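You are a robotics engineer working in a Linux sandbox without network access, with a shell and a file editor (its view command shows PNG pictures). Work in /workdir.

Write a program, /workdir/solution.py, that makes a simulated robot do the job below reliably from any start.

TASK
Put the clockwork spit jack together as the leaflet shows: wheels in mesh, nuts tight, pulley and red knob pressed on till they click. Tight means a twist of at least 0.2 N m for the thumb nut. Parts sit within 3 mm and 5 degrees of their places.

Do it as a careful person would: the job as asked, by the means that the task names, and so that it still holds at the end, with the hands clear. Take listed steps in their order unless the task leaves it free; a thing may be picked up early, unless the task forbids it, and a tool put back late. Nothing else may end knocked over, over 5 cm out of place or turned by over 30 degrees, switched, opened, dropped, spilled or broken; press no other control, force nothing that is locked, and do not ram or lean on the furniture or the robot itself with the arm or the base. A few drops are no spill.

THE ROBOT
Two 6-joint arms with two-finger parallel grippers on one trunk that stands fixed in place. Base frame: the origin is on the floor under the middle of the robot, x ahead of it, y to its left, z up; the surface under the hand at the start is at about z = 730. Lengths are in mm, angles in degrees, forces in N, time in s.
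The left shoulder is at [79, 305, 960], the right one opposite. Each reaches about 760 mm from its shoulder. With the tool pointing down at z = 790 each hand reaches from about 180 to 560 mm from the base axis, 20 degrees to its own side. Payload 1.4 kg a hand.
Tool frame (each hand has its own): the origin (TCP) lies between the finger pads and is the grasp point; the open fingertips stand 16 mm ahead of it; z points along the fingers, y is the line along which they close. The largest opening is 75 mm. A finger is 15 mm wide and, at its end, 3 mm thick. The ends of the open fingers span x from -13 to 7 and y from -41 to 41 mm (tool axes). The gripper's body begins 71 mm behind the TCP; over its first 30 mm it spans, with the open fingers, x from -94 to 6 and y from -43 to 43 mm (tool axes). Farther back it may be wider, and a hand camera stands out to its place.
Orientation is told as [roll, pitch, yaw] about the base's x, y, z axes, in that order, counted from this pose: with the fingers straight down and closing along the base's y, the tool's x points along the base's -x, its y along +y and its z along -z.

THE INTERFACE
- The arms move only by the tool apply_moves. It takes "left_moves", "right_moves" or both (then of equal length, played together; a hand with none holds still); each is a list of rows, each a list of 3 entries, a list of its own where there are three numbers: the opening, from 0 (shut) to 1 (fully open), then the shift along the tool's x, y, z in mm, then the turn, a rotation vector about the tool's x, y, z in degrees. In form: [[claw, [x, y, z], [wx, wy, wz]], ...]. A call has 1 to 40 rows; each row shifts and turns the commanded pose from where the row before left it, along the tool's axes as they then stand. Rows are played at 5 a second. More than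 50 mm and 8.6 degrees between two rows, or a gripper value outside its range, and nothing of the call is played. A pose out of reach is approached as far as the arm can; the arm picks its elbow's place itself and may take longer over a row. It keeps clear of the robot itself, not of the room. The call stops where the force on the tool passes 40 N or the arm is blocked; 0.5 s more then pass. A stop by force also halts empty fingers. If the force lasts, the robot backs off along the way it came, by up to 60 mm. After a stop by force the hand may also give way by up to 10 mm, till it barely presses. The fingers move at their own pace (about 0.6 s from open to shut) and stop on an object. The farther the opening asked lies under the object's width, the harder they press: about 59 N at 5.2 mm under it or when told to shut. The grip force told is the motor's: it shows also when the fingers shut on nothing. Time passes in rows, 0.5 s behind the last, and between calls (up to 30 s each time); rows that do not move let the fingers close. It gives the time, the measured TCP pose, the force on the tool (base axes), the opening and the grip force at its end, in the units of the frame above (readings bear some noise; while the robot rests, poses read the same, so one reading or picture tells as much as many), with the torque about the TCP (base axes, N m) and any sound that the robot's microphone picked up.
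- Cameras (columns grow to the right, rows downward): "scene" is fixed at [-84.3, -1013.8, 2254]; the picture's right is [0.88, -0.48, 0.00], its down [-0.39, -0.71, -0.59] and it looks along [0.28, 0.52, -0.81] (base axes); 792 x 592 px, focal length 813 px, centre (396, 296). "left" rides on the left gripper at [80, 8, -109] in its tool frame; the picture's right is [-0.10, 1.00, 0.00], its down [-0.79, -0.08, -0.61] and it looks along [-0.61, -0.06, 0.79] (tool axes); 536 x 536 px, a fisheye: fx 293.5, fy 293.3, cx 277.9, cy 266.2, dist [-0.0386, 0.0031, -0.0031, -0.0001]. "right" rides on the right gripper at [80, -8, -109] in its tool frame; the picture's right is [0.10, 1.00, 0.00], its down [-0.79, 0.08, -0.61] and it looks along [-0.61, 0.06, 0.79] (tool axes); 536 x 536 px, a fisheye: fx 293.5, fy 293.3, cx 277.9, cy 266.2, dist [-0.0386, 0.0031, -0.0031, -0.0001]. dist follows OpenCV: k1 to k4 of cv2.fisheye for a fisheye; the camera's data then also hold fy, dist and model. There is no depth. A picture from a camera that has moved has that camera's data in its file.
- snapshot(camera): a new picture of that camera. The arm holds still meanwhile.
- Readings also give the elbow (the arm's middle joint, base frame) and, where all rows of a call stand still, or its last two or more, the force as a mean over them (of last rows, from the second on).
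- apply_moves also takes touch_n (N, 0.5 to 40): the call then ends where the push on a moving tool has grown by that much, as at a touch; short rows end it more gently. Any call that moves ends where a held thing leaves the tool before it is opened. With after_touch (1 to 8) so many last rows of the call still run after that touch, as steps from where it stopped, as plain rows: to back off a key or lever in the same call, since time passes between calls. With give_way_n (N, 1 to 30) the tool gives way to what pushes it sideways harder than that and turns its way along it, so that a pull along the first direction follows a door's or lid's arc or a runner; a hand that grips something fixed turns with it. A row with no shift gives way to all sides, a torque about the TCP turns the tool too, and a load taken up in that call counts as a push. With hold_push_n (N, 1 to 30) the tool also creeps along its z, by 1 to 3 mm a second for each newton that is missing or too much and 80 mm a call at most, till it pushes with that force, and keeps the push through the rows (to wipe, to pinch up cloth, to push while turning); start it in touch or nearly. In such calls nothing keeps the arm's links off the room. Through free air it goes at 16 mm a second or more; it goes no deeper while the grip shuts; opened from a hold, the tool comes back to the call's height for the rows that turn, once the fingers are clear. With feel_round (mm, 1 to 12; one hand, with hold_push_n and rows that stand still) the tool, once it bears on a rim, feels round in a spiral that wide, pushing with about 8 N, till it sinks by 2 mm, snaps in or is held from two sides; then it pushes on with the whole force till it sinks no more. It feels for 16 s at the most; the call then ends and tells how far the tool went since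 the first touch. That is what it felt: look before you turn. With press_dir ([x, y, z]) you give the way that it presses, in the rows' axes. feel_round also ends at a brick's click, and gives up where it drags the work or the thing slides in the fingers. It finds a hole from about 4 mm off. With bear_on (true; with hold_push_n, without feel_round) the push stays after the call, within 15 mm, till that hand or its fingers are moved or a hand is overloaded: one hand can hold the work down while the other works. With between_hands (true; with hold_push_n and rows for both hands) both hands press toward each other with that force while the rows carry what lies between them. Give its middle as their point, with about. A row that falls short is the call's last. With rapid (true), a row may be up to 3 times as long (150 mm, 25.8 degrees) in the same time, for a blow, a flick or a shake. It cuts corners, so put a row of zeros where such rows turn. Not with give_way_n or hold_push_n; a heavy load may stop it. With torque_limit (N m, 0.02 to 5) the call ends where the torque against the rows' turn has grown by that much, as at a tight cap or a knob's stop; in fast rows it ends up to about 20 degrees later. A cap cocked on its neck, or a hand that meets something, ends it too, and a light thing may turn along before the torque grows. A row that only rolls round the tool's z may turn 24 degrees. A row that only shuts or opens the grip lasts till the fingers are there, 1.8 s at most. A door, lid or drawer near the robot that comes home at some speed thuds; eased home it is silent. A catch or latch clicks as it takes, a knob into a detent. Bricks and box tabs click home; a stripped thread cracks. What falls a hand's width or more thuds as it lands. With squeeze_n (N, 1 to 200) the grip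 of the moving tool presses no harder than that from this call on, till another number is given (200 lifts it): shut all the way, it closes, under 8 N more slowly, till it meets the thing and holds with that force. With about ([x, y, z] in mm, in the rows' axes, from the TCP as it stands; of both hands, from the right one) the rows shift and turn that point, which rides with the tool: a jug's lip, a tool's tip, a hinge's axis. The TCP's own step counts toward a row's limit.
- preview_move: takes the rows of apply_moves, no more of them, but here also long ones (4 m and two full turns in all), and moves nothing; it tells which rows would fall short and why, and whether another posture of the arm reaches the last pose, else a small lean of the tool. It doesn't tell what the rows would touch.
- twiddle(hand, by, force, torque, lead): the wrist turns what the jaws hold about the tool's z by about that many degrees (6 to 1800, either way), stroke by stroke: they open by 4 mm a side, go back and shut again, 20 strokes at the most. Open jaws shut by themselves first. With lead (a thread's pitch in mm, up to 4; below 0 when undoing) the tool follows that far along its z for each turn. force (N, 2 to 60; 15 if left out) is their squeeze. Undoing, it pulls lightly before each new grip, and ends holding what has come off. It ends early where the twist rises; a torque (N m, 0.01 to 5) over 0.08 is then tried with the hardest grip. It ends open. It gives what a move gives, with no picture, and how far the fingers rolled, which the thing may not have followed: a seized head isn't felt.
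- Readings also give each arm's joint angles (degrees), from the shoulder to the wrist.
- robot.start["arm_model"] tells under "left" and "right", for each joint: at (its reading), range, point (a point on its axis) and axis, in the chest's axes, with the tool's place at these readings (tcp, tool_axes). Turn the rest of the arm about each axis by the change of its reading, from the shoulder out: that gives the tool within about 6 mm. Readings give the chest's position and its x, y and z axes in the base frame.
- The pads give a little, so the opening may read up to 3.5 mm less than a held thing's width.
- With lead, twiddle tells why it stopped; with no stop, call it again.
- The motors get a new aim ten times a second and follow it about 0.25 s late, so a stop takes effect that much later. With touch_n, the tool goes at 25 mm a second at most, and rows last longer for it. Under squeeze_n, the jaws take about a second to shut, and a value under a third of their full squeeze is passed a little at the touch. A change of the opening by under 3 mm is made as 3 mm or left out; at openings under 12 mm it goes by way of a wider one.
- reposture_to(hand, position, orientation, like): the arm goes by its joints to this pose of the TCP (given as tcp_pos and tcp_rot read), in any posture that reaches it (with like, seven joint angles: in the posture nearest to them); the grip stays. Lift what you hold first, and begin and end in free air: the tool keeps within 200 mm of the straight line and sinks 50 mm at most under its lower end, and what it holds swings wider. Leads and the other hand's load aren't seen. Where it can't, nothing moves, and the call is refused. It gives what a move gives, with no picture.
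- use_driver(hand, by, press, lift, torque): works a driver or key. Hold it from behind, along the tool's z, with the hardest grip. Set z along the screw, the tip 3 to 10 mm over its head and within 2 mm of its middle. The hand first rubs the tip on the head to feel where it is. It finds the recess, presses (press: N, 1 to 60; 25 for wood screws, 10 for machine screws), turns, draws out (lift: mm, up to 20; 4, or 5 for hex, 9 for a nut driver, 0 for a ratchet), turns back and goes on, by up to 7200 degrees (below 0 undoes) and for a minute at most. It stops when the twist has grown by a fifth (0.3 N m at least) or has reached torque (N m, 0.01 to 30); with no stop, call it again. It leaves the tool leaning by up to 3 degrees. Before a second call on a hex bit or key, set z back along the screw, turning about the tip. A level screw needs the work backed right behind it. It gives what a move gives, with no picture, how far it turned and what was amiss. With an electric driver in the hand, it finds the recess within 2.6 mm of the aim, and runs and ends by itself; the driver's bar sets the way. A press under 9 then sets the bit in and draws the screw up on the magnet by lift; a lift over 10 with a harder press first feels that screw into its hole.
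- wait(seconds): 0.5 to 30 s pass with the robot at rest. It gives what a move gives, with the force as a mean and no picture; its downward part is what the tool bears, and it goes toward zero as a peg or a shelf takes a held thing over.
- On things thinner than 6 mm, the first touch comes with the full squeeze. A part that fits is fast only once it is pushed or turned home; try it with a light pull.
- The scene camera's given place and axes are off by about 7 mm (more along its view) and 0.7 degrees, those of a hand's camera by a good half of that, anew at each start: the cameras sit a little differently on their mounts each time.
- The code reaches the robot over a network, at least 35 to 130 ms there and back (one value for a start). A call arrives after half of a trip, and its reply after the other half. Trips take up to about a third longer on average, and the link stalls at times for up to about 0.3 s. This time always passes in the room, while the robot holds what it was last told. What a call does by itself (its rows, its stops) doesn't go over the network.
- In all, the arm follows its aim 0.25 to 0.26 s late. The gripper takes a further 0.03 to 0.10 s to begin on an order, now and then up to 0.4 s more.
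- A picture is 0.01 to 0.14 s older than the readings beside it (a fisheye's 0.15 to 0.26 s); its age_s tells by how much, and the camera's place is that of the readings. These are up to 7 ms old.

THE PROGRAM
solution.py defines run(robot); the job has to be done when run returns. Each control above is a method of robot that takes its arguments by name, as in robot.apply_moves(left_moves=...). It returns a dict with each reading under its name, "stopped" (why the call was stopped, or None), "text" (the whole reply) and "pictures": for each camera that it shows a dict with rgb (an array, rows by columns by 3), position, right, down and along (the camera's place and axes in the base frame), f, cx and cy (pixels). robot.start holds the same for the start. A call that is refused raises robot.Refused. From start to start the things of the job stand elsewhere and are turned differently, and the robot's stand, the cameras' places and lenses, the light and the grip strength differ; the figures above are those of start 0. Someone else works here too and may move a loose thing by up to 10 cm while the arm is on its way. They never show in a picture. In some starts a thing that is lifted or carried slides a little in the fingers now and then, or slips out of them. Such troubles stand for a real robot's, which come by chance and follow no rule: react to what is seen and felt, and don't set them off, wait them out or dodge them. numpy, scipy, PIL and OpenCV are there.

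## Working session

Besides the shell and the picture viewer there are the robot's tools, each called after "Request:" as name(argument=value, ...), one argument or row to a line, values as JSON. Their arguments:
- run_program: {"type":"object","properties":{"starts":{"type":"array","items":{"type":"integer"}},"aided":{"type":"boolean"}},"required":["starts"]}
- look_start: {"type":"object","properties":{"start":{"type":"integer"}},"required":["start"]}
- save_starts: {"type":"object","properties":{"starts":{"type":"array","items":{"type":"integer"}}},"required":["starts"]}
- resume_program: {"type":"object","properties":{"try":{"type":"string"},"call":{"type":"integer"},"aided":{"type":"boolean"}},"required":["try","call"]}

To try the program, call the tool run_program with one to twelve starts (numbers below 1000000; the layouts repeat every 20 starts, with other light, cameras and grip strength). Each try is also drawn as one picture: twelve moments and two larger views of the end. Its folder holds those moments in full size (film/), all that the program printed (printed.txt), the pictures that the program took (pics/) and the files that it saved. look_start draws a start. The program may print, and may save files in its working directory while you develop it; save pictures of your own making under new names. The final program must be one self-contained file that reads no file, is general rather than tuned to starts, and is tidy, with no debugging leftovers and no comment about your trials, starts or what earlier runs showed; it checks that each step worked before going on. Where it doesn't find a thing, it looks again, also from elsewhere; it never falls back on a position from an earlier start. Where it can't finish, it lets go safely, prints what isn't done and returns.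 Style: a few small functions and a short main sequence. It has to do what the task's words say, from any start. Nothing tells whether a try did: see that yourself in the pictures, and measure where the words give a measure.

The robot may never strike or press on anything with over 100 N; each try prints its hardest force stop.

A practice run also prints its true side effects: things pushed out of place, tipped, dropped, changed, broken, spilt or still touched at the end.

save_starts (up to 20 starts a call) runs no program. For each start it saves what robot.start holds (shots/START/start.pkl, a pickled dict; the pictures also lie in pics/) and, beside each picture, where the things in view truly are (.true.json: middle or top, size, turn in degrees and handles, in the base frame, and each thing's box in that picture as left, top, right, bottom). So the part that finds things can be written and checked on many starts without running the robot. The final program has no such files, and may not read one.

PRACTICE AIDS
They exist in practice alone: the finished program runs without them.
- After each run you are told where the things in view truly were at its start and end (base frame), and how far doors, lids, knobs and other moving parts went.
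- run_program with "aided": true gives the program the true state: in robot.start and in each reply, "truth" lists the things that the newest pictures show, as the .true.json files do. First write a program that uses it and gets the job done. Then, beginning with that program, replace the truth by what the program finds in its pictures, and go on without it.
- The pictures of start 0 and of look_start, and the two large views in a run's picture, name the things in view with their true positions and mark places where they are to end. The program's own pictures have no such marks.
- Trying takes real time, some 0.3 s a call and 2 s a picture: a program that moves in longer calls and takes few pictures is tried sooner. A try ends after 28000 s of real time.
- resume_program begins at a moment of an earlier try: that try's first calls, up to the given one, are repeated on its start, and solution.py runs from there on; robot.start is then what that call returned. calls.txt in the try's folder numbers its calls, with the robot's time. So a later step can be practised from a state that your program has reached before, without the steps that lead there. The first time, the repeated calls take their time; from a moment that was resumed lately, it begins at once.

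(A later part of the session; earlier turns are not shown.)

Request:
run_program(
  starts=[0,1,2,3,4,5,6,7,8,9],
  aided=true,
)

```text
start 0: the program ran to its end; ended at 248 s after 85 calls; force stops 0; side effects: none; picture: runs/026_start0/film.png
truly, at the start (base frame, mm): jack frame middle [506.0, -123.0, 790.0], turned -90.0 degrees; spring barrel middle [534.0, 59.0, 769.0], turned 95.0 degrees; large wheel middle [504.0, 150.0, 777.0], turned 170.0 degrees; small wheel middle [356.0, 267.0, 757.0], turned 138.0 degrees; fan fly middle [454.0, 313.0, 769.0], turned -59.0 degrees; steel pillar middle [509.0, 269.0, 770.0], turned 65.0 degrees; steel pillar middle [563.0, 271.0, 770.0], turned -155.0 degrees; steel pillar middle [336.0, 195.0, 737.0], turned -91.0 degrees; brass bridge middle [534.0, -449.0, 776.0], turned -90.0 degrees; ratchet middle [365.0, 27.0, 745.0], turned -48.0 degrees; steel pawl middle [442.0, 158.0, 746.0], turned -13.0 degrees; winding key middle [413.0, -364.0, 763.0], turned -173.0 degrees; bronze bell middle [466.0, -293.0, 757.0], turned -90.0 degrees; thumb nut middle [378.0, -236.0, 749.0], turned -47.0 degrees; thumb nut middle [384.0, -552.0, 749.0], turned -147.0 degrees; thumb nut middle [394.0, -105.0, 749.0], turned 161.0 degrees
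truly, at the end (base frame, mm): jack frame middle [506.0, -123.0, 790.0], turned -90.0 degrees; spring barrel middle [534.0, 59.0, 769.0], turned 95.0 degrees; large wheel middle [504.0, 150.0, 777.0], turned 170.0 degrees; small wheel middle [356.0, 267.0, 757.0], turned 138.0 degrees; fan fly middle [454.0, 313.0, 769.0], turned -59.0 degrees; steel pillar middle [509.0, 269.0, 770.0], turned 65.0 degrees; steel pillar middle [563.0, 271.0, 770.0], turned -155.0 degrees; steel pillar middle [336.0, 195.0, 737.0], turned -91.0 degrees; brass bridge middle [534.0, -449.0, 776.0], turned -90.0 degrees; ratchet middle [365.0, 27.0, 745.0], turned -48.0 degrees; steel pawl middle [442.0, 158.0, 746.0], turned -13.0 degrees; winding key middle [413.0, -364.0, 763.0], turned -173.0 degrees; bronze bell middle [466.0, -293.0, 757.0], turned -90.0 degrees; thumb nut middle [378.0, -236.0, 749.0], turned -47.0 degrees; thumb nut middle [384.0, -552.0, 749.0], turned -147.0 degrees; thumb nut middle [394.0, -105.0, 749.0], turned 161.0 degrees

start 1: the program ran to its end; ended at 182 s after 63 calls; force stops 0; side effects: none; picture: runs/026_start1/film.png
truly, at the start (base frame, mm): jack frame middle [576.0, 194.0, 790.0], turned 87.0 degrees; spring barrel middle [570.0, 363.0, 769.0], turned -173.0 degrees; large wheel middle [474.0, 625.0, 766.0], turned -105.0 degrees; small wheel middle [618.0, 475.0, 769.0], turned 92.0 degrees; fan fly middle [427.0, 269.0, 769.0], turned 142.0 degrees; steel pillar middle [382.0, 573.0, 737.0], turned -90.0 degrees; steel pillar middle [408.0, 533.0, 758.0], turned 79.0 degrees; steel pillar middle [499.0, 444.0, 770.0], turned 3.0 degrees; brass bridge middle [584.0, -149.0, 776.0], turned -90.0 degrees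; ratchet middle [546.0, 549.0, 746.0], turned 139.0 degrees; steel pawl middle [470.0, 118.0, 746.0], turned 179.0 degrees; winding key middle [496.0, -19.0, 763.0], turned 46.0 degrees; bronze bell middle [440.0, 180.0, 757.0], turned -22.0 degrees; thumb nut middle [497.0, -110.0, 749.0], turned -172.0 degrees; thumb nut middle [423.0, -106.0, 749.0], turned 66.0 degrees; thumb nut middle [430.0, 78.0, 749.0], turned 178.0 degrees
truly, at the end (base frame, mm): jack frame middle [576.0, 194.0, 790.0], turned 87.0 degrees; spring barrel middle [570.0, 363.0, 769.0], turned -173.0 degrees; large wheel middle [474.0, 625.0, 766.0], turned -105.0 degrees; small wheel middle [618.0, 475.0, 769.0], turned 92.0 degrees; fan fly middle [427.0, 269.0, 769.0], turned 142.0 degrees; steel pillar middle [382.0, 573.0, 737.0], turned -90.0 degrees; steel pillar middle [408.0, 533.0, 758.0], turned 79.0 degrees; steel pillar middle [499.0, 444.0, 770.0], turned 3.0 degrees; brass bridge middle [584.0, -149.0, 776.0], turned -90.0 degrees; ratchet middle [546.0, 549.0, 746.0], turned 139.0 degrees; steel pawl middle [470.0, 118.0, 746.0], turned 179.0 degrees; winding key middle [496.0, -19.0, 763.0], turned 46.0 degrees; bronze bell middle [440.0, 180.0, 757.0], turned -22.0 degrees; thumb nut middle [497.0, -110.0, 749.0], turned -172.0 degrees; thumb nut middle [423.0, -106.0, 749.0], turned 66.0 degrees; thumb nut middle [430.0, 78.0, 749.0], turned 178.0 degrees

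start 2: the program ran to its end; ended at 252 s after 88 calls; force stops 0; side effects: none; picture: runs/026_start2/film.png
truly, at the start (base frame, mm): jack frame middle [556.0, 27.0, 790.0], turned -90.0 degrees; spring barrel middle [616.0, 216.0, 769.0], turned -46.0 degrees; large wheel middle [519.0, 297.0, 777.0], turned -90.0 degrees; small wheel middle [420.0, 345.0, 769.0], turned -72.0 degrees; fan fly middle [461.0, 243.0, 769.0], turned -71.0 degrees; steel pillar middle [456.0, 93.0, 770.0], turned -90.0 degrees; steel pillar middle [609.0, 309.0, 770.0], turned -137.0 degrees; steel pillar middle [385.0, 248.0, 737.0], turned 93.0 degrees; brass bridge middle [584.0, -299.0, 776.0], turned -90.0 degrees; ratchet middle [422.0, 462.0, 746.0], turned 139.0 degrees; steel pawl middle [426.0, 61.0, 746.0], turned 9.0 degrees; winding key middle [467.0, -297.0, 763.0], turned -143.0 degrees; bronze bell middle [516.0, -143.0, 757.0], turned -90.0 degrees; thumb nut middle [407.0, 1.0, 740.0], turned 162.0 degrees; thumb nut middle [411.0, -421.0, 740.0], turned 48.0 degrees; thumb nut middle [444.0, -196.0, 751.0], turned 160.0 degrees
truly, at the end (base frame, mm): jack frame middle [556.0, 27.0, 790.0], turned -90.0 degrees; spring barrel middle [616.0, 216.0, 769.0], turned -46.0 degrees; large wheel middle [519.0, 297.0, 777.0], turned -90.0 degrees; small wheel middle [420.0, 345.0, 769.0], turned -72.0 degrees; fan fly middle [461.0, 243.0, 769.0], turned -71.0 degrees; steel pillar middle [456.0, 93.0, 770.0], turned -90.0 degrees; steel pillar middle [609.0, 309.0, 770.0], turned -137.0 degrees; steel pillar middle [385.0, 248.0, 737.0], turned 93.0 degrees; brass bridge middle [584.0, -299.0, 776.0], turned -90.0 degrees; ratchet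 middle [422.0, 462.0, 746.0], turned 139.0 degrees; steel pawl middle [426.0, 61.0, 746.0], turned 9.0 degrees; winding key middle [467.0, -297.0, 763.0], turned -143.0 degrees; bronze bell middle [516.0, -143.0, 757.0], turned -90.0 degrees; thumb nut middle [407.0, 1.0, 740.0], turned 162.0 degrees; thumb nut middle [411.0, -421.0, 740.0], turned 48.0 degrees; thumb nut middle [444.0, -196.0, 751.0], turned 160.0 degrees

start 3: the program ran to its end; ended at 256 s after 86 calls; force stops 0; side effects: none; picture: runs/026_start3/film.png
truly, at the start (base frame, mm): jack frame middle [506.0, -23.0, 790.0], turned -90.0 degrees; spring barrel middle [519.0, 151.0, 769.0], turned 139.0 degrees; large wheel middle [443.0, 257.0, 777.0], turned -45.0 degrees; small wheel middle [444.0, 337.0, 769.0], turned -180.0 degrees; fan fly middle [542.0, 409.0, 769.0], turned -144.0 degrees; steel pillar middle [519.0, 352.0, 770.0], turned -171.0 degrees; steel pillar middle [563.0, 225.0, 770.0], turned 158.0 degrees; steel pillar middle [326.0, 278.0, 737.0], turned -88.0 degrees; brass bridge middle [534.0, -349.0, 776.0], turned -90.0 degrees; ratchet middle [356.0, 337.0, 741.0], turned -74.0 degrees; steel pawl middle [385.0, 407.0, 746.0], turned -30.0 degrees; winding key middle [379.0, -233.0, 763.0], turned -82.0 degrees; bronze bell middle [389.0, -47.0, 757.0], turned 131.0 degrees; thumb nut middle [455.0, -371.0, 749.0], turned -10.0 degrees; thumb nut middle [380.0, 52.0, 749.0], turned 75.0 degrees; thumb nut middle [453.0, -499.0, 737.0], turned -103.0 degrees
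truly, at the end (base frame, mm): jack frame middle [506.0, -23.0, 790.0], turned -90.0 degrees; spring barrel middle [519.0, 151.0, 769.0], turned 139.0 degrees; large wheel middle [443.0, 257.0, 777.0], turned -45.0 degrees; small wheel middle [444.0, 337.0, 769.0], turned -180.0 degrees; fan fly middle [542.0, 409.0, 769.0], turned -144.0 degrees; steel pillar middle [519.0, 352.0, 770.0], turned -171.0 degrees; steel pillar middle [563.0, 225.0, 770.0], turned 158.0 degrees; steel pillar middle [326.0, 278.0, 737.0], turned -88.0 degrees; brass bridge middle [534.0, -349.0, 776.0], turned -90.0 degrees; ratchet middle [356.0, 337.0, 741.0], turned -74.0 degrees; steel pawl middle [385.0, 407.0, 746.0], turned -30.0 degrees; winding key middle [379.0, -233.0, 763.0], turned -82.0 degrees; bronze bell middle [389.0, -47.0, 757.0], turned 131.0 degrees; thumb nut middle [455.0, -371.0, 749.0], turned -10.0 degrees; thumb nut middle [380.0, 52.0, 749.0], turned 75.0 degrees; thumb nut middle [453.0, -499.0, 737.0], turned -103.0 degrees

start 4: the program ran to its end; ended at 271 s after 89 calls; force stops 0; side effects: none; picture: runs/026_start4/film.png
truly, at the start (base frame, mm): jack frame middle [606.0, -73.0, 790.0], turned -90.0 degrees; spring barrel middle [629.0, 107.0, 769.0], turned 107.0 degrees; large wheel middle [569.0, 197.0, 777.0], turned -90.0 degrees; small wheel middle [564.0, 279.0, 769.0], turned -90.0 degrees; fan fly middle [472.0, 405.0, 739.0], turned 177.0 degrees; steel pillar middle [434.0, 45.0, 737.0], turned -92.0 degrees; steel pillar middle [633.0, 302.0, 770.0], turned 62.0 degrees; steel pillar middle [427.0, 284.0, 737.0], turned -89.0 degrees; brass bridge middle [634.0, -399.0, 776.0], turned -90.0 degrees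; ratchet middle [491.0, 112.0, 746.0], turned -154.0 degrees; steel pawl middle [479.0, 301.0, 746.0], turned 157.0 degrees; winding key middle [508.0, -495.0, 763.0], turned -109.0 degrees; bronze bell middle [456.0, -49.0, 753.0], turned 115.0 degrees; thumb nut middle [543.0, -223.0, 749.0], turned 105.0 degrees; thumb nut middle [474.0, -131.0, 749.0], turned -5.0 degrees; thumb nut middle [520.0, -359.0, 749.0], turned -37.0 degrees
truly, at the end (base frame, mm): jack frame middle [606.0, -73.0, 790.0], turned -90.0 degrees; spring barrel middle [629.0, 107.0, 769.0], turned 107.0 degrees; large wheel middle [569.0, 197.0, 777.0], turned -90.0 degrees; small wheel middle [564.0, 279.0, 769.0], turned -90.0 degrees; fan fly middle [472.0, 405.0, 739.0], turned 177.0 degrees; steel pillar middle [434.0, 45.0, 737.0], turned -92.0 degrees; steel pillar middle [633.0, 302.0, 770.0], turned 62.0 degrees; steel pillar middle [427.0, 284.0, 737.0], turned -89.0 degrees; brass bridge middle [634.0, -399.0, 776.0], turned -90.0 degrees; ratchet middle [491.0, 112.0, 746.0], turned -154.0 degrees; steel pawl middle [479.0, 301.0, 746.0], turned 157.0 degrees; winding key middle [508.0, -495.0, 763.0], turned -109.0 degrees; bronze bell middle [456.0, -49.0, 753.0], turned 115.0 degrees; thumb nut middle [543.0, -223.0, 749.0], turned 105.0 degrees; thumb nut middle [474.0, -131.0, 749.0], turned -5.0 degrees; thumb nut middle [520.0, -359.0, 749.0], turned -37.0 degrees

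start 5: the program ran to its end; ended at 265 s after 88 calls; force stops 0; side effects: none; picture: runs/026_start5/film.png
truly, at the start (base frame, mm): jack frame middle [556.0, -23.0, 790.0], turned -90.0 degrees; spring barrel middle [539.0, 155.0, 769.0], turned -90.0 degrees; large wheel middle [599.0, 447.0, 758.0], turned -15.0 degrees; small wheel middle [606.0, 341.0, 769.0], turned 89.0 degrees; fan fly middle [631.0, 274.0, 769.0], turned -4.0 degrees; steel pillar middle [422.0, 382.0, 770.0], turned -6.0 degrees; steel pillar middle [522.0, 236.0, 770.0], turned 27.0 degrees; steel pillar middle [455.0, 61.0, 770.0], turned 148.0 degrees; brass bridge middle [584.0, -349.0, 776.0], turned -90.0 degrees; ratchet middle [412.0, 134.0, 743.0], turned -47.0 degrees; steel pawl middle [614.0, 219.0, 746.0], turned -86.0 degrees; winding key middle [482.0, -480.0, 751.0], turned 170.0 degrees; bronze bell middle [433.0, -94.0, 757.0], turned -165.0 degrees; thumb nut middle [402.0, 39.0, 743.0], turned 91.0 degrees; thumb nut middle [487.0, -259.0, 749.0], turned 100.0 degrees; thumb nut middle [479.0, -436.0, 749.0], turned 64.0 degrees
truly, at the end (base frame, mm): jack frame middle [556.0, -23.0, 790.0], turned -90.0 degrees; spring barrel middle [539.0, 155.0, 769.0], turned -90.0 degrees; large wheel middle [599.0, 447.0, 758.0], turned -15.0 degrees; small wheel middle [606.0, 341.0, 769.0], turned 89.0 degrees; fan fly middle [631.0, 274.0, 769.0], turned -4.0 degrees; steel pillar middle [422.0, 382.0, 770.0], turned -6.0 degrees; steel pillar middle [522.0, 236.0, 770.0], turned 27.0 degrees; steel pillar middle [455.0, 61.0, 770.0], turned 148.0 degrees; brass bridge middle [584.0, -349.0, 776.0], turned -90.0 degrees; steel pawl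 middle [614.0, 219.0, 746.0], turned -86.0 degrees; winding key middle [482.0, -480.0, 751.0], turned 170.0 degrees; bronze bell middle [433.0, -94.0, 757.0], turned -165.0 degrees; thumb nut middle [402.0, 39.0, 743.0], turned 91.0 degrees; thumb nut middle [487.0, -259.0, 749.0], turned 100.0 degrees; thumb nut middle [479.0, -436.0, 749.0], turned 64.0 degrees; boxwood pulley middle [404.0, -168.0, 745.0], turned 93.0 degrees

start 6: the program ran to its end; ended at 246 s after 87 calls; force stops 0; side effects: none; picture: runs/026_start6/film.png
truly, at the start (base frame, mm): jack frame middle [555.0, 76.0, 790.0], turned -94.0 degrees; spring barrel middle [566.0, 237.0, 769.0], turned 180.0 degrees; large wheel middle [451.0, 363.0, 777.0], turned -113.0 degrees; small wheel middle [629.0, 324.0, 769.0], turned -56.0 degrees; fan fly middle [417.0, 453.0, 769.0], turned 124.0 degrees; steel pillar middle [432.0, 261.0, 770.0], turned 116.0 degrees; steel pillar middle [564.0, 485.0, 770.0], turned -139.0 degrees; steel pillar middle [512.0, 465.0, 770.0], turned 160.0 degrees; brass bridge middle [580.0, -240.0, 776.0], turned -90.0 degrees; ratchet middle [446.0, 158.0, 746.0], turned 20.0 degrees; steel pawl middle [600.0, 438.0, 746.0], turned 11.0 degrees; winding key middle [488.0, -264.0, 763.0], turned 104.0 degrees; bronze bell middle [512.0, -84.0, 757.0], turned -90.0 degrees; thumb nut middle [404.0, 65.0, 740.0], turned 161.0 degrees; thumb nut middle [426.0, 14.0, 749.0], turned 95.0 degrees; thumb nut middle [462.0, -185.0, 749.0], turned 77.0 degrees
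truly, at the end (base frame, mm): jack frame middle [555.0, 76.0, 790.0], turned -94.0 degrees; spring barrel middle [566.0, 237.0, 769.0], turned 180.0 degrees; large wheel middle [451.0, 363.0, 777.0], turned -113.0 degrees; small wheel middle [629.0, 324.0, 769.0], turned -56.0 degrees; fan fly middle [417.0, 453.0, 769.0], turned 124.0 degrees; steel pillar middle [432.0, 261.0, 770.0], turned 116.0 degrees; steel pillar middle [564.0, 485.0, 770.0], turned -139.0 degrees; steel pillar middle [512.0, 465.0, 770.0], turned 160.0 degrees; brass bridge middle [580.0, -240.0, 776.0], turned -90.0 degrees; ratchet middle [446.0, 158.0, 746.0], turned 20.0 degrees; steel pawl middle [600.0, 438.0, 746.0], turned 11.0 degrees; winding key middle [488.0, -264.0, 763.0], turned 104.0 degrees; bronze bell middle [512.0, -84.0, 757.0], turned -90.0 degrees; thumb nut middle [404.0, 65.0, 740.0], turned 161.0 degrees; thumb nut middle [426.0, 14.0, 749.0], turned 95.0 degrees; thumb nut middle [462.0, -185.0, 749.0], turned 77.0 degrees

start 7: the program ran to its end; ended at 265 s after 88 calls; force stops 0; side effects: none; picture: runs/026_start7/film.png
truly, at the start (base frame, mm): jack frame middle [641.0, -74.0, 790.0], turned 88.0 degrees; spring barrel middle [673.0, 123.0, 769.0], turned -6.0 degrees; large wheel middle [483.0, 195.0, 777.0], turned 94.0 degrees; small wheel middle [650.0, 276.0, 769.0], turned 128.0 degrees; fan fly middle [470.0, 340.0, 769.0], turned 171.0 degrees; steel pillar middle [646.0, 216.0, 770.0], turned -46.0 degrees; steel pillar middle [572.0, 290.0, 770.0], turned 47.0 degrees; steel pillar middle [466.0, 3.0, 770.0], turned 78.0 degrees; brass bridge middle [625.0, -407.0, 776.0], turned -90.0 degrees; ratchet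 middle [521.0, 292.0, 746.0], turned 101.0 degrees; steel pawl middle [485.0, -44.0, 746.0], turned 125.0 degrees; winding key middle [544.0, -152.0, 763.0], turned 94.0 degrees; bronze bell middle [476.0, -118.0, 757.0], turned -41.0 degrees; thumb nut middle [445.0, -274.0, 743.0], turned -87.0 degrees; thumb nut middle [539.0, -42.0, 749.0], turned -178.0 degrees; thumb nut middle [478.0, -220.0, 749.0], turned 28.0 degrees
truly, at the end (base frame, mm): jack frame middle [641.0, -74.0, 790.0], turned 88.0 degrees; spring barrel middle [673.0, 123.0, 769.0], turned -6.0 degrees; small wheel middle [650.0, 276.0, 769.0], turned 128.0 degrees; fan fly middle [470.0, 340.0, 769.0], turned 171.0 degrees; steel pillar middle [646.0, 216.0, 770.0], turned -46.0 degrees; steel pillar middle [572.0, 290.0, 770.0], turned 47.0 degrees; steel pillar middle [466.0, 3.0, 770.0], turned 78.0 degrees; brass bridge middle [625.0, -407.0, 776.0], turned -90.0 degrees; ratchet middle [521.0, 292.0, 746.0], turned 101.0 degrees; steel pawl middle [485.0, -44.0, 746.0], turned 125.0 degrees; winding key middle [544.0, -152.0, 763.0], turned 94.0 degrees; bronze bell middle [476.0, -118.0, 757.0], turned -41.0 degrees; thumb nut middle [445.0, -274.0, 743.0], turned -87.0 degrees; thumb nut middle [539.0, -42.0, 749.0], turned -178.0 degrees; thumb nut middle [478.0, -220.0, 749.0], turned 28.0 degrees; boxwood pulley middle [532.0, -345.0, 748.0], turned 91.0 degrees

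start 8: the program ran to its end; ended at 246 s after 86 calls; force stops 0; side effects: none; picture: runs/026_start8/film.png
truly, at the start (base frame, mm): jack frame middle [556.0, -123.0, 790.0], turned -90.0 degrees; spring barrel middle [564.0, 95.0, 769.0], turned 131.0 degrees; large wheel middle [433.0, 272.0, 777.0], turned -33.0 degrees; small wheel middle [514.0, 229.0, 769.0], turned -90.0 degrees; fan fly middle [557.0, 283.0, 769.0], turned 161.0 degrees; steel pillar middle [581.0, 237.0, 770.0], turned 89.0 degrees; steel pillar middle [510.0, 309.0, 770.0], turned -89.0 degrees; steel pillar middle [624.0, 185.0, 770.0], turned 170.0 degrees; brass bridge middle [584.0, -449.0, 776.0], turned -90.0 degrees; ratchet middle [432.0, 129.0, 746.0], turned -145.0 degrees; steel pawl middle [429.0, -213.0, 746.0], turned -47.0 degrees; winding key middle [447.0, -452.0, 763.0], turned -16.0 degrees; bronze bell middle [440.0, -41.0, 757.0], turned 43.0 degrees; thumb nut middle [486.0, -288.0, 749.0], turned 13.0 degrees; thumb nut middle [424.0, -299.0, 749.0], turned 52.0 degrees; thumb nut middle [404.0, -356.0, 737.0], turned -3.0 degrees
truly, at the end (base frame, mm): jack frame middle [556.0, -123.0, 790.0], turned -90.0 degrees; spring barrel middle [564.0, 95.0, 769.0], turned 131.0 degrees; large wheel middle [433.0, 272.0, 777.0], turned -33.0 degrees; small wheel middle [514.0, 229.0, 769.0], turned -90.0 degrees; fan fly middle [557.0, 283.0, 769.0], turned 161.0 degrees; steel pillar middle [581.0, 237.0, 770.0], turned 89.0 degrees; steel pillar middle [510.0, 309.0, 770.0], turned -89.0 degrees; steel pillar middle [624.0, 185.0, 770.0], turned 170.0 degrees; brass bridge middle [584.0, -449.0, 776.0], turned -90.0 degrees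; ratchet middle [432.0, 129.0, 746.0], turned -145.0 degrees; steel pawl middle [429.0, -213.0, 746.0], turned -47.0 degrees; winding key middle [447.0, -452.0, 763.0], turned -16.0 degrees; bronze bell middle [440.0, -41.0, 757.0], turned 43.0 degrees; thumb nut middle [486.0, -288.0, 749.0], turned 13.0 degrees; thumb nut middle [424.0, -299.0, 749.0], turned 52.0 degrees; thumb nut middle [404.0, -356.0, 737.0], turned -3.0 degrees

start 9: the program ran to its end; ended at 256 s after 87 calls; force stops 0; side effects: none; picture: runs/026_start9/film.png
truly, at the start (base frame, mm): jack frame middle [506.0, 127.0, 790.0], turned -90.0 degrees; spring barrel middle [558.0, 306.0, 769.0], turned -17.0 degrees; large wheel middle [362.0, 195.0, 766.0], turned 137.0 degrees; small wheel middle [457.0, 397.0, 769.0], turned 111.0 degrees; fan fly middle [448.0, 294.0, 769.0], turned -60.0 degrees; steel pillar middle [471.0, 465.0, 770.0], turned 174.0 degrees; steel pillar middle [513.0, 575.0, 758.0], turned -17.0 degrees; steel pillar middle [329.0, 382.0, 737.0], turned 89.0 degrees; brass bridge middle [534.0, -199.0, 776.0], turned -90.0 degrees; ratchet middle [403.0, 29.0, 746.0], turned 122.0 degrees; steel pawl middle [390.0, 320.0, 746.0], turned 20.0 degrees; winding key middle [371.0, -266.0, 763.0], turned 150.0 degrees; bronze bell middle [466.0, -43.0, 757.0], turned -90.0 degrees; thumb nut middle [391.0, 91.0, 749.0], turned -6.0 degrees; thumb nut middle [422.0, -329.0, 737.0], turned 63.0 degrees; thumb nut middle [452.0, -132.0, 749.0], turned -157.0 degrees
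truly, at the end (base frame, mm): jack frame middle [506.0, 127.0, 790.0], turned -90.0 degrees; spring barrel middle [558.0, 306.0, 769.0], turned -17.0 degrees; large wheel middle [362.0, 195.0, 766.0], turned 137.0 degrees; small wheel middle [457.0, 397.0, 769.0], turned 111.0 degrees; steel pillar middle [471.0, 465.0, 770.0], turned 174.0 degrees; steel pillar middle [513.0, 575.0, 758.0], turned -17.0 degrees; brass bridge middle [534.0, -199.0, 776.0], turned -90.0 degrees; ratchet middle [403.0, 29.0, 746.0], turned 122.0 degrees; winding key middle [371.0, -266.0, 763.0], turned 150.0 degrees; bronze bell middle [466.0, -43.0, 757.0], turned -90.0 degrees; thumb nut middle [391.0, 91.0, 749.0], turned -6.0 degrees; thumb nut middle [422.0, -329.0, 737.0], turned 63.0 degrees; thumb nut middle [452.0, -132.0, 749.0], turned -157.0 degrees; boxwood pulley middle [358.0, -166.0, 743.0], turned -12.0 degrees; bell knob middle [452.0, -259.0, 750.0], turned 108.0 degrees; blue t-shirt middle [777.0, 533.0, 763.0], its own corners (two of the hem, then the upper outer ends) [[724.0, 454.0, 732.0], [704.0, 629.0, 735.0], [772.0, 600.0, 731.0], [780.0, 511.0, 731.0]], the middle of its top edge [794.0, 597.0, 732.0], 18% lying open
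```

Request:
run_program(
  starts=[10,11,12,13,14,15,16,17,18,19],
  aided=true,
)

```text
start 10: the program ran to its end; ended at 252 s after 86 calls; force stops 0; side effects: none; picture: runs/027_start10/film.png
truly, at the start (base frame, mm): jack frame middle [556.0, -84.0, 790.0], turned -90.0 degrees; spring barrel middle [618.0, 103.0, 769.0], turned 108.0 degrees; large wheel middle [603.0, 209.0, 777.0], turned 12.0 degrees; small wheel middle [432.0, 259.0, 769.0], turned -34.0 degrees; fan fly middle [576.0, 363.0, 758.0], turned -75.0 degrees; steel pillar middle [528.0, 207.0, 770.0], turned 39.0 degrees; steel pillar middle [480.0, 104.0, 770.0], turned -1.0 degrees; steel pillar middle [488.0, 189.0, 770.0], turned 127.0 degrees; brass bridge middle [584.0, -410.0, 776.0], turned -90.0 degrees; ratchet middle [413.0, 100.0, 743.0], turned 35.0 degrees; steel pawl middle [414.0, -109.0, 743.0], turned -176.0 degrees; winding key middle [406.0, -301.0, 751.0], turned 147.0 degrees; bronze bell middle [454.0, 16.0, 757.0], turned -159.0 degrees; thumb nut middle [409.0, -426.0, 740.0], turned 95.0 degrees; thumb nut middle [499.0, -292.0, 749.0], turned -124.0 degrees; thumb nut middle [462.0, -461.0, 749.0], turned -5.0 degrees
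truly, at the end (base frame, mm): jack frame middle [556.0, -84.0, 790.0], turned -90.0 degrees; spring barrel middle [618.0, 103.0, 769.0], turned 108.0 degrees; large wheel middle [603.0, 209.0, 777.0], turned 12.0 degrees; small wheel middle [432.0, 259.0, 769.0], turned -34.0 degrees; fan fly middle [576.0, 363.0, 758.0], turned -75.0 degrees; steel pillar middle [480.0, 104.0, 770.0], turned -1.0 degrees; brass bridge middle [584.0, -410.0, 776.0], turned -90.0 degrees; ratchet middle [413.0, 100.0, 743.0], turned 35.0 degrees; steel pawl middle [414.0, -109.0, 743.0], turned -176.0 degrees; winding key middle [406.0, -301.0, 751.0], turned 147.0 degrees; bronze bell middle [454.0, 16.0, 757.0], turned -159.0 degrees; thumb nut middle [409.0, -426.0, 740.0], turned 95.0 degrees; thumb nut middle [499.0, -292.0, 749.0], turned -124.0 degrees; thumb nut middle [462.0, -461.0, 749.0], turned -5.0 degrees; boxwood pulley middle [528.0, -227.0, 748.0], turned 25.0 degrees; bell knob middle [412.0, -351.0, 738.0], turned 161.0 degrees

start 11: the program ran to its end; ended at 268 s after 87 calls; force stops 0; side effects: none; picture: runs/027_start11/film.png
truly, at the start (base frame, mm): jack frame middle [606.0, -73.0, 790.0], turned -90.0 degrees; spring barrel middle [589.0, 105.0, 769.0], turned -90.0 degrees; large wheel middle [544.0, 202.0, 777.0], turned -15.0 degrees; small wheel middle [671.0, 207.0, 769.0], turned -152.0 degrees; fan fly middle [642.0, 321.0, 769.0], turned 132.0 degrees; steel pillar middle [482.0, -120.0, 770.0], turned -23.0 degrees; steel pillar middle [521.0, 66.0, 770.0], turned -125.0 degrees; steel pillar middle [455.0, 67.0, 758.0], turned 74.0 degrees; brass bridge middle [634.0, -399.0, 776.0], turned -90.0 degrees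; ratchet middle [519.0, 339.0, 746.0], turned -88.0 degrees; steel pawl middle [458.0, 117.0, 734.0], turned -81.0 degrees; winding key middle [438.0, -487.0, 736.0], turned -88.0 degrees; bronze bell middle [566.0, -243.0, 757.0], turned -90.0 degrees; thumb nut middle [497.0, 12.0, 749.0], turned 90.0 degrees; thumb nut middle [482.0, -61.0, 749.0], turned 180.0 degrees; thumb nut middle [499.0, -384.0, 749.0], turned -144.0 degrees
truly, at the end (base frame, mm): jack frame middle [606.0, -73.0, 790.0], turned -90.0 degrees; spring barrel middle [589.0, 105.0, 769.0], turned -90.0 degrees; large wheel middle [544.0, 202.0, 777.0], turned -15.0 degrees; small wheel middle [671.0, 207.0, 769.0], turned -152.0 degrees; fan fly middle [642.0, 321.0, 769.0], turned 132.0 degrees; steel pillar middle [482.0, -120.0, 770.0], turned -23.0 degrees; steel pillar middle [521.0, 66.0, 770.0], turned -125.0 degrees; steel pillar middle [455.0, 67.0, 758.0], turned 74.0 degrees; brass bridge middle [634.0, -399.0, 776.0], turned -90.0 degrees; ratchet middle [519.0, 339.0, 746.0], turned -88.0 degrees; steel pawl middle [458.0, 117.0, 734.0], turned -81.0 degrees; winding key middle [438.0, -487.0, 736.0], turned -88.0 degrees; bronze bell middle [566.0, -243.0, 757.0], turned -90.0 degrees; thumb nut middle [497.0, 12.0, 749.0], turned 90.0 degrees; thumb nut middle [482.0, -61.0, 749.0], turned 180.0 degrees; thumb nut middle [499.0, -384.0, 749.0], turned -144.0 degrees

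start 12: the program ran to its end; ended at 255 s after 86 calls; force stops 0; side effects: none; picture: runs/027_start12/film.png
truly, at the start (base frame, mm): jack frame middle [506.0, 77.0, 790.0], turned -90.0 degrees; spring barrel middle [551.0, 268.0, 769.0], turned -80.0 degrees; large wheel middle [389.0, 194.0, 777.0], turned -172.0 degrees; small wheel middle [477.0, 421.0, 769.0], turned 8.0 degrees; fan fly middle [541.0, 470.0, 769.0], turned -167.0 degrees; steel pillar middle [384.0, 297.0, 770.0], turned -72.0 degrees; steel pillar middle [413.0, 548.0, 737.0], turned -1.0 degrees; steel pillar middle [555.0, 512.0, 770.0], turned -9.0 degrees; brass bridge middle [534.0, -249.0, 776.0], turned -90.0 degrees; ratchet middle [391.0, 97.0, 746.0], turned -155.0 degrees; steel pawl middle [533.0, 422.0, 746.0], turned -47.0 degrees; winding key middle [445.0, -361.0, 763.0], turned 160.0 degrees; bronze bell middle [413.0, -108.0, 757.0], turned 85.0 degrees; thumb nut middle [359.0, -14.0, 740.0], turned -73.0 degrees; thumb nut middle [384.0, -174.0, 749.0], turned -150.0 degrees; thumb nut middle [397.0, 44.0, 749.0], turned 72.0 degrees
truly, at the end (base frame, mm): jack frame middle [506.0, 77.0, 790.0], turned -90.0 degrees; spring barrel middle [551.0, 268.0, 769.0], turned -80.0 degrees; large wheel middle [389.0, 194.0, 777.0], turned -172.0 degrees; small wheel middle [477.0, 421.0, 769.0], turned 8.0 degrees; fan fly middle [541.0, 470.0, 769.0], turned -167.0 degrees; steel pillar middle [384.0, 297.0, 770.0], turned -72.0 degrees; steel pillar middle [413.0, 548.0, 737.0], turned -1.0 degrees; steel pillar middle [555.0, 512.0, 770.0], turned -9.0 degrees; brass bridge middle [534.0, -249.0, 776.0], turned -90.0 degrees; ratchet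 middle [391.0, 97.0, 746.0], turned -155.0 degrees; steel pawl middle [533.0, 422.0, 746.0], turned -47.0 degrees; winding key middle [445.0, -361.0, 763.0], turned 160.0 degrees; bronze bell middle [413.0, -108.0, 757.0], turned 85.0 degrees; thumb nut middle [359.0, -14.0, 740.0], turned -73.0 degrees; thumb nut middle [384.0, -174.0, 749.0], turned -150.0 degrees; thumb nut middle [397.0, 44.0, 749.0], turned 72.0 degrees

start 13: the program ran to its end; ended at 260 s after 88 calls; force stops 0; side effects: none; picture: runs/027_start13/film.png
truly, at the start (base frame, mm): jack frame middle [506.0, -23.0, 790.0], turned -90.0 degrees; spring barrel middle [489.0, 155.0, 769.0], turned -90.0 degrees; large wheel middle [469.0, 247.0, 777.0], turned -90.0 degrees; small wheel middle [584.0, 221.0, 769.0], turned 133.0 degrees; fan fly middle [416.0, 355.0, 769.0], turned 105.0 degrees; steel pillar middle [401.0, 202.0, 770.0], turned 177.0 degrees; steel pillar middle [460.0, 414.0, 770.0], turned 67.0 degrees; steel pillar middle [474.0, 335.0, 770.0], turned -135.0 degrees; brass bridge middle [534.0, -349.0, 776.0], turned -90.0 degrees; ratchet middle [557.0, 315.0, 746.0], turned -61.0 degrees; steel pawl middle [555.0, 374.0, 746.0], turned 53.0 degrees; winding key middle [426.0, -473.0, 751.0], turned -156.0 degrees; bronze bell middle [466.0, -193.0, 757.0], turned -90.0 degrees; thumb nut middle [359.0, -430.0, 740.0], turned -80.0 degrees; thumb nut middle [358.0, -108.0, 740.0], turned 75.0 degrees; thumb nut middle [383.0, 22.0, 749.0], turned -4.0 degrees
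truly, at the end (base frame, mm): jack frame middle [506.0, -23.0, 790.0], turned -90.0 degrees; spring barrel middle [489.0, 155.0, 769.0], turned -90.0 degrees; large wheel middle [469.0, 247.0, 777.0], turned -90.0 degrees; small wheel middle [584.0, 221.0, 769.0], turned 133.0 degrees; fan fly middle [416.0, 355.0, 769.0], turned 105.0 degrees; steel pillar middle [401.0, 202.0, 770.0], turned 177.0 degrees; steel pillar middle [460.0, 414.0, 770.0], turned 67.0 degrees; steel pillar middle [474.0, 335.0, 770.0], turned -135.0 degrees; brass bridge middle [534.0, -349.0, 776.0], turned -90.0 degrees; ratchet middle [557.0, 315.0, 746.0], turned -61.0 degrees; steel pawl middle [555.0, 374.0, 746.0], turned 53.0 degrees; winding key middle [426.0, -473.0, 751.0], turned -156.0 degrees; bronze bell middle [466.0, -193.0, 757.0], turned -90.0 degrees; thumb nut middle [359.0, -430.0, 740.0], turned -80.0 degrees; thumb nut middle [358.0, -108.0, 740.0], turned 75.0 degrees; thumb nut middle [383.0, 22.0, 749.0], turned -4.0 degrees

start 14: the program ran to its end; ended at 258 s after 87 calls; force stops 0; side effects: none; picture: runs/027_start14/film.png
truly, at the start (base frame, mm): jack frame middle [556.0, 27.0, 790.0], turned -90.0 degrees; spring barrel middle [539.0, 205.0, 769.0], turned -90.0 degrees; large wheel middle [591.0, 310.0, 777.0], turned -24.0 degrees; small wheel middle [488.0, 308.0, 769.0], turned 19.0 degrees; fan fly middle [491.0, 477.0, 758.0], turned -32.0 degrees; steel pillar middle [414.0, 474.0, 758.0], turned 72.0 degrees; steel pillar middle [459.0, 120.0, 770.0], turned 137.0 degrees; steel pillar middle [478.0, 171.0, 770.0], turned -120.0 degrees; brass bridge middle [584.0, -299.0, 776.0], turned -90.0 degrees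; ratchet middle [571.0, 425.0, 746.0], turned 56.0 degrees; steel pawl middle [437.0, 43.0, 746.0], turned -155.0 degrees; winding key middle [440.0, -449.0, 736.0], turned 20.0 degrees; bronze bell middle [449.0, -98.0, 757.0], turned 9.0 degrees; thumb nut middle [493.0, -222.0, 749.0], turned -136.0 degrees; thumb nut middle [404.0, -221.0, 737.0], turned -1.0 degrees; thumb nut middle [457.0, -362.0, 749.0], turned -105.0 degrees
truly, at the end (base frame, mm): jack frame middle [556.0, 27.0, 790.0], turned -90.0 degrees; spring barrel middle [539.0, 205.0, 769.0], turned -90.0 degrees; large wheel middle [591.0, 310.0, 777.0], turned -24.0 degrees; small wheel middle [488.0, 308.0, 769.0], turned 19.0 degrees; fan fly middle [491.0, 477.0, 758.0], turned -32.0 degrees; steel pillar middle [414.0, 474.0, 758.0], turned 72.0 degrees; steel pillar middle [459.0, 120.0, 770.0], turned 137.0 degrees; steel pillar middle [478.0, 171.0, 770.0], turned -120.0 degrees; brass bridge middle [584.0, -299.0, 776.0], turned -90.0 degrees; ratchet middle [571.0, 425.0, 746.0], turned 56.0 degrees; steel pawl middle [437.0, 43.0, 746.0], turned -155.0 degrees; winding key middle [440.0, -449.0, 736.0], turned 20.0 degrees; bronze bell middle [449.0, -98.0, 757.0], turned 9.0 degrees; thumb nut middle [493.0, -222.0, 749.0], turned -136.0 degrees; thumb nut middle [404.0, -221.0, 737.0], turned -1.0 degrees; thumb nut middle [457.0, -362.0, 749.0], turned -105.0 degrees

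start 15: the program ran to its end; ended at 256 s after 87 calls; force stops 0; side effects: none; picture: runs/027_start15/film.png
truly, at the start (base frame, mm): jack frame middle [565.0, 8.0, 790.0], turned 85.0 degrees; spring barrel middle [595.0, 195.0, 769.0], turned -5.0 degrees; large wheel middle [519.0, 297.0, 777.0], turned -90.0 degrees; small wheel middle [597.0, 472.0, 757.0], turned 24.0 degrees; fan fly middle [521.0, 229.0, 769.0], turned -141.0 degrees; steel pillar middle [603.0, 304.0, 770.0], turned -62.0 degrees; steel pillar middle [530.0, 147.0, 770.0], turned -8.0 degrees; steel pillar middle [598.0, 410.0, 770.0], turned 179.0 degrees; brass bridge middle [584.0, -299.0, 776.0], turned -90.0 degrees; ratchet middle [444.0, 64.0, 746.0], turned -165.0 degrees; steel pawl middle [436.0, 249.0, 746.0], turned 82.0 degrees; winding key middle [406.0, -249.0, 751.0], turned 7.0 degrees; bronze bell middle [516.0, -143.0, 757.0], turned -90.0 degrees; thumb nut middle [482.0, -275.0, 749.0], turned 53.0 degrees; thumb nut middle [408.0, -20.0, 740.0], turned 75.0 degrees; thumb nut middle [490.0, -381.0, 749.0], turned -147.0 degrees
truly, at the end (base frame, mm): jack frame middle [565.0, 8.0, 790.0], turned 85.0 degrees; spring barrel middle [595.0, 195.0, 769.0], turned -5.0 degrees; large wheel middle [519.0, 297.0, 777.0], turned -90.0 degrees; small wheel middle [597.0, 472.0, 757.0], turned 24.0 degrees; fan fly middle [521.0, 229.0, 769.0], turned -141.0 degrees; steel pillar middle [603.0, 304.0, 770.0], turned -62.0 degrees; steel pillar middle [530.0, 147.0, 770.0], turned -8.0 degrees; steel pillar middle [598.0, 410.0, 770.0], turned 179.0 degrees; brass bridge middle [584.0, -299.0, 776.0], turned -90.0 degrees; ratchet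 middle [444.0, 64.0, 746.0], turned -165.0 degrees; steel pawl middle [436.0, 249.0, 746.0], turned 82.0 degrees; winding key middle [406.0, -249.0, 751.0], turned 7.0 degrees; bronze bell middle [516.0, -143.0, 757.0], turned -90.0 degrees; thumb nut middle [482.0, -275.0, 749.0], turned 53.0 degrees; thumb nut middle [408.0, -20.0, 740.0], turned 75.0 degrees; thumb nut middle [490.0, -381.0, 749.0], turned -147.0 degrees

start 16: the program ran to its end; ended at 255 s after 87 calls; force stops 0; side effects: none; picture: runs/027_start16/film.png
truly, at the start (base frame, mm): jack frame middle [554.0, -10.0, 790.0], turned 4.0 degrees; spring barrel middle [535.0, 111.0, 769.0], turned -17.0 degrees; large wheel middle [629.0, 278.0, 777.0], turned -13.0 degrees; small wheel middle [464.0, 244.0, 769.0], turned -175.0 degrees; fan fly middle [569.0, 402.0, 769.0], turned 35.0 degrees; steel pillar middle [410.0, 351.0, 758.0], turned 72.0 degrees; steel pillar middle [585.0, 338.0, 770.0], turned 123.0 degrees; steel pillar middle [603.0, 201.0, 770.0], turned -26.0 degrees; brass bridge middle [584.0, -349.0, 776.0], turned -90.0 degrees; ratchet middle [530.0, 270.0, 746.0], turned 97.0 degrees; steel pawl middle [496.0, 360.0, 746.0], turned -32.0 degrees; winding key middle [408.0, -264.0, 751.0], turned -89.0 degrees; bronze bell middle [491.0, -157.0, 757.0], turned 82.0 degrees; thumb nut middle [498.0, -289.0, 749.0], turned -111.0 degrees; thumb nut middle [489.0, -482.0, 743.0], turned -3.0 degrees; thumb nut middle [404.0, -174.0, 743.0], turned -90.0 degrees
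truly, at the end (base frame, mm): jack frame middle [554.0, -10.0, 790.0], turned 4.0 degrees; spring barrel middle [535.0, 111.0, 769.0], turned -17.0 degrees; large wheel middle [629.0, 278.0, 777.0], turned -13.0 degrees; small wheel middle [464.0, 244.0, 769.0], turned -175.0 degrees; fan fly middle [569.0, 402.0, 769.0], turned 35.0 degrees; steel pillar middle [410.0, 351.0, 758.0], turned 72.0 degrees; steel pillar middle [585.0, 338.0, 770.0], turned 123.0 degrees; steel pillar middle [603.0, 201.0, 770.0], turned -26.0 degrees; brass bridge middle [584.0, -349.0, 776.0], turned -90.0 degrees; ratchet middle [530.0, 270.0, 746.0], turned 97.0 degrees; steel pawl middle [496.0, 360.0, 746.0], turned -32.0 degrees; winding key middle [408.0, -264.0, 751.0], turned -89.0 degrees; bronze bell middle [491.0, -157.0, 757.0], turned 82.0 degrees; thumb nut middle [498.0, -289.0, 749.0], turned -111.0 degrees; thumb nut middle [489.0, -482.0, 743.0], turned -3.0 degrees; thumb nut middle [404.0, -174.0, 743.0], turned -90.0 degrees

start 17: the program ran to its end; ended at 266 s after 89 calls; force stops 0; side effects: none; picture: runs/027_start17/film.png
truly, at the start (base frame, mm): jack frame middle [556.0, 177.0, 790.0], turned -90.0 degrees; spring barrel middle [588.0, 355.0, 769.0], turned 13.0 degrees; large wheel middle [431.0, 624.0, 766.0], turned 70.0 degrees; small wheel middle [576.0, 563.0, 769.0], turned 13.0 degrees; fan fly middle [434.0, 268.0, 769.0], turned -5.0 degrees; steel pillar middle [631.0, 466.0, 770.0], turned -162.0 degrees; steel pillar middle [424.0, 550.0, 770.0], turned 151.0 degrees; steel pillar middle [492.0, 584.0, 770.0], turned 161.0 degrees; brass bridge middle [584.0, -149.0, 776.0], turned -90.0 degrees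; ratchet middle [441.0, 421.0, 746.0], turned 156.0 degrees; steel pawl middle [504.0, 328.0, 746.0], turned -142.0 degrees; winding key middle [499.0, -49.0, 763.0], turned -132.0 degrees; bronze bell middle [433.0, 174.0, 757.0], turned -123.0 degrees; thumb nut middle [409.0, -25.0, 742.0], turned 16.0 degrees; thumb nut middle [404.0, -100.0, 737.0], turned -71.0 degrees; thumb nut middle [454.0, -218.0, 749.0], turned 12.0 degrees
truly, at the end (base frame, mm): jack frame middle [556.0, 177.0, 790.0], turned -90.0 degrees; spring barrel middle [588.0, 355.0, 769.0], turned 13.0 degrees; large wheel middle [431.0, 624.0, 766.0], turned 70.0 degrees; small wheel middle [576.0, 563.0, 769.0], turned 13.0 degrees; fan fly middle [434.0, 268.0, 769.0], turned -5.0 degrees; steel pillar middle [631.0, 466.0, 770.0], turned -162.0 degrees; steel pillar middle [424.0, 550.0, 770.0], turned 151.0 degrees; steel pillar middle [492.0, 584.0, 770.0], turned 161.0 degrees; brass bridge middle [584.0, -149.0, 776.0], turned -90.0 degrees; ratchet middle [441.0, 421.0, 746.0], turned 156.0 degrees; steel pawl middle [504.0, 328.0, 746.0], turned -142.0 degrees; winding key middle [499.0, -49.0, 763.0], turned -132.0 degrees; bronze bell middle [433.0, 174.0, 757.0], turned -123.0 degrees; thumb nut middle [409.0, -25.0, 742.0], turned 16.0 degrees; thumb nut middle [404.0, -100.0, 737.0], turned -71.0 degrees; thumb nut middle [454.0, -218.0, 749.0], turned 12.0 degrees

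start 18: the program ran to its end; ended at 247 s after 85 calls; force stops 0; side effects: none; picture: runs/027_start18/film.png
truly, at the start (base frame, mm): jack frame middle [556.0, -73.0, 790.0], turned -90.0 degrees; spring barrel middle [598.0, 121.0, 769.0], turned -154.0 degrees; large wheel middle [607.0, 221.0, 777.0], turned -147.0 degrees; small wheel middle [497.0, 73.0, 769.0], turned -86.0 degrees; fan fly middle [577.0, 338.0, 769.0], turned -33.0 degrees; steel pillar middle [536.0, 287.0, 770.0], turned -84.0 degrees; steel pillar middle [551.0, 380.0, 758.0], turned 100.0 degrees; steel pillar middle [501.0, 336.0, 770.0], turned -118.0 degrees; brass bridge middle [584.0, -399.0, 776.0], turned -90.0 degrees; ratchet middle [429.0, 114.0, 746.0], turned -42.0 degrees; steel pawl middle [462.0, -142.0, 746.0], turned -113.0 degrees; winding key middle [455.0, -545.0, 736.0], turned 179.0 degrees; bronze bell middle [516.0, -243.0, 757.0], turned -90.0 degrees; thumb nut middle [458.0, -277.0, 752.0], turned -149.0 degrees; thumb nut middle [453.0, -408.0, 749.0], turned -178.0 degrees; thumb nut middle [446.0, -341.0, 749.0], turned -90.0 degrees
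truly, at the end (base frame, mm): jack frame middle [556.0, -73.0, 790.0], turned -90.0 degrees; spring barrel middle [598.0, 121.0, 769.0], turned -154.0 degrees; large wheel middle [607.0, 221.0, 777.0], turned -147.0 degrees; small wheel middle [497.0, 73.0, 769.0], turned -86.0 degrees; fan fly middle [577.0, 338.0, 769.0], turned -33.0 degrees; steel pillar middle [536.0, 287.0, 770.0], turned -84.0 degrees; steel pillar middle [551.0, 380.0, 758.0], turned 100.0 degrees; steel pillar middle [501.0, 336.0, 770.0], turned -118.0 degrees; brass bridge middle [584.0, -399.0, 776.0], turned -90.0 degrees; steel pawl middle [462.0, -142.0, 746.0], turned -113.0 degrees; winding key middle [455.0, -545.0, 736.0], turned 179.0 degrees; bronze bell middle [516.0, -243.0, 757.0], turned -90.0 degrees; thumb nut middle [458.0, -277.0, 752.0], turned -149.0 degrees; thumb nut middle [453.0, -408.0, 749.0], turned -178.0 degrees; thumb nut middle [446.0, -341.0, 749.0], turned -90.0 degrees; boxwood pulley middle [497.0, -443.0, 748.0], turned -103.0 degrees

start 19: the program ran to its end; ended at 259 s after 87 calls; force stops 0; side effects: none; picture: runs/027_start19/film.png
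truly, at the start (base frame, mm): jack frame middle [556.0, -23.0, 790.0], turned -90.0 degrees; spring barrel middle [539.0, 155.0, 769.0], turned -90.0 degrees; large wheel middle [466.0, 368.0, 777.0], turned -92.0 degrees; small wheel middle [576.0, 326.0, 769.0], turned -116.0 degrees; fan fly middle [597.0, 402.0, 769.0], turned 36.0 degrees; steel pillar middle [602.0, 202.0, 770.0], turned -91.0 degrees; steel pillar middle [456.0, 218.0, 770.0], turned 143.0 degrees; steel pillar middle [475.0, 426.0, 758.0], turned 175.0 degrees; brass bridge middle [584.0, -349.0, 776.0], turned -90.0 degrees; ratchet middle [442.0, 163.0, 746.0], turned 137.0 degrees; steel pawl middle [432.0, 33.0, 746.0], turned -44.0 degrees; winding key middle [461.0, -450.0, 763.0], turned 155.0 degrees; bronze bell middle [478.0, -347.0, 757.0], turned -98.0 degrees; thumb nut middle [428.0, -226.0, 749.0], turned 2.0 degrees; thumb nut middle [423.0, -129.0, 749.0], turned 166.0 degrees; thumb nut middle [409.0, -28.0, 742.0], turned 136.0 degrees
truly, at the end (base frame, mm): jack frame middle [556.0, -23.0, 790.0], turned -90.0 degrees; spring barrel middle [539.0, 155.0, 769.0], turned -90.0 degrees; large wheel middle [466.0, 368.0, 777.0], turned -92.0 degrees; small wheel middle [576.0, 326.0, 769.0], turned -116.0 degrees; fan fly middle [597.0, 402.0, 769.0], turned 36.0 degrees; steel pillar middle [602.0, 202.0, 770.0], turned -91.0 degrees; steel pillar middle [456.0, 218.0, 770.0], turned 143.0 degrees; steel pillar middle [475.0, 426.0, 758.0], turned 175.0 degrees; brass bridge middle [584.0, -349.0, 776.0], turned -90.0 degrees; ratchet middle [442.0, 163.0, 746.0], turned 137.0 degrees; steel pawl middle [432.0, 33.0, 746.0], turned -44.0 degrees; winding key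 middle [461.0, -450.0, 763.0], turned 155.0 degrees; bronze bell middle [478.0, -347.0, 757.0], turned -98.0 degrees; thumb nut middle [428.0, -226.0, 749.0], turned 2.0 degrees; thumb nut middle [423.0, -129.0, 749.0], turned 166.0 degrees; thumb nut middle [409.0, -28.0, 742.0], turned 136.0 degrees
```

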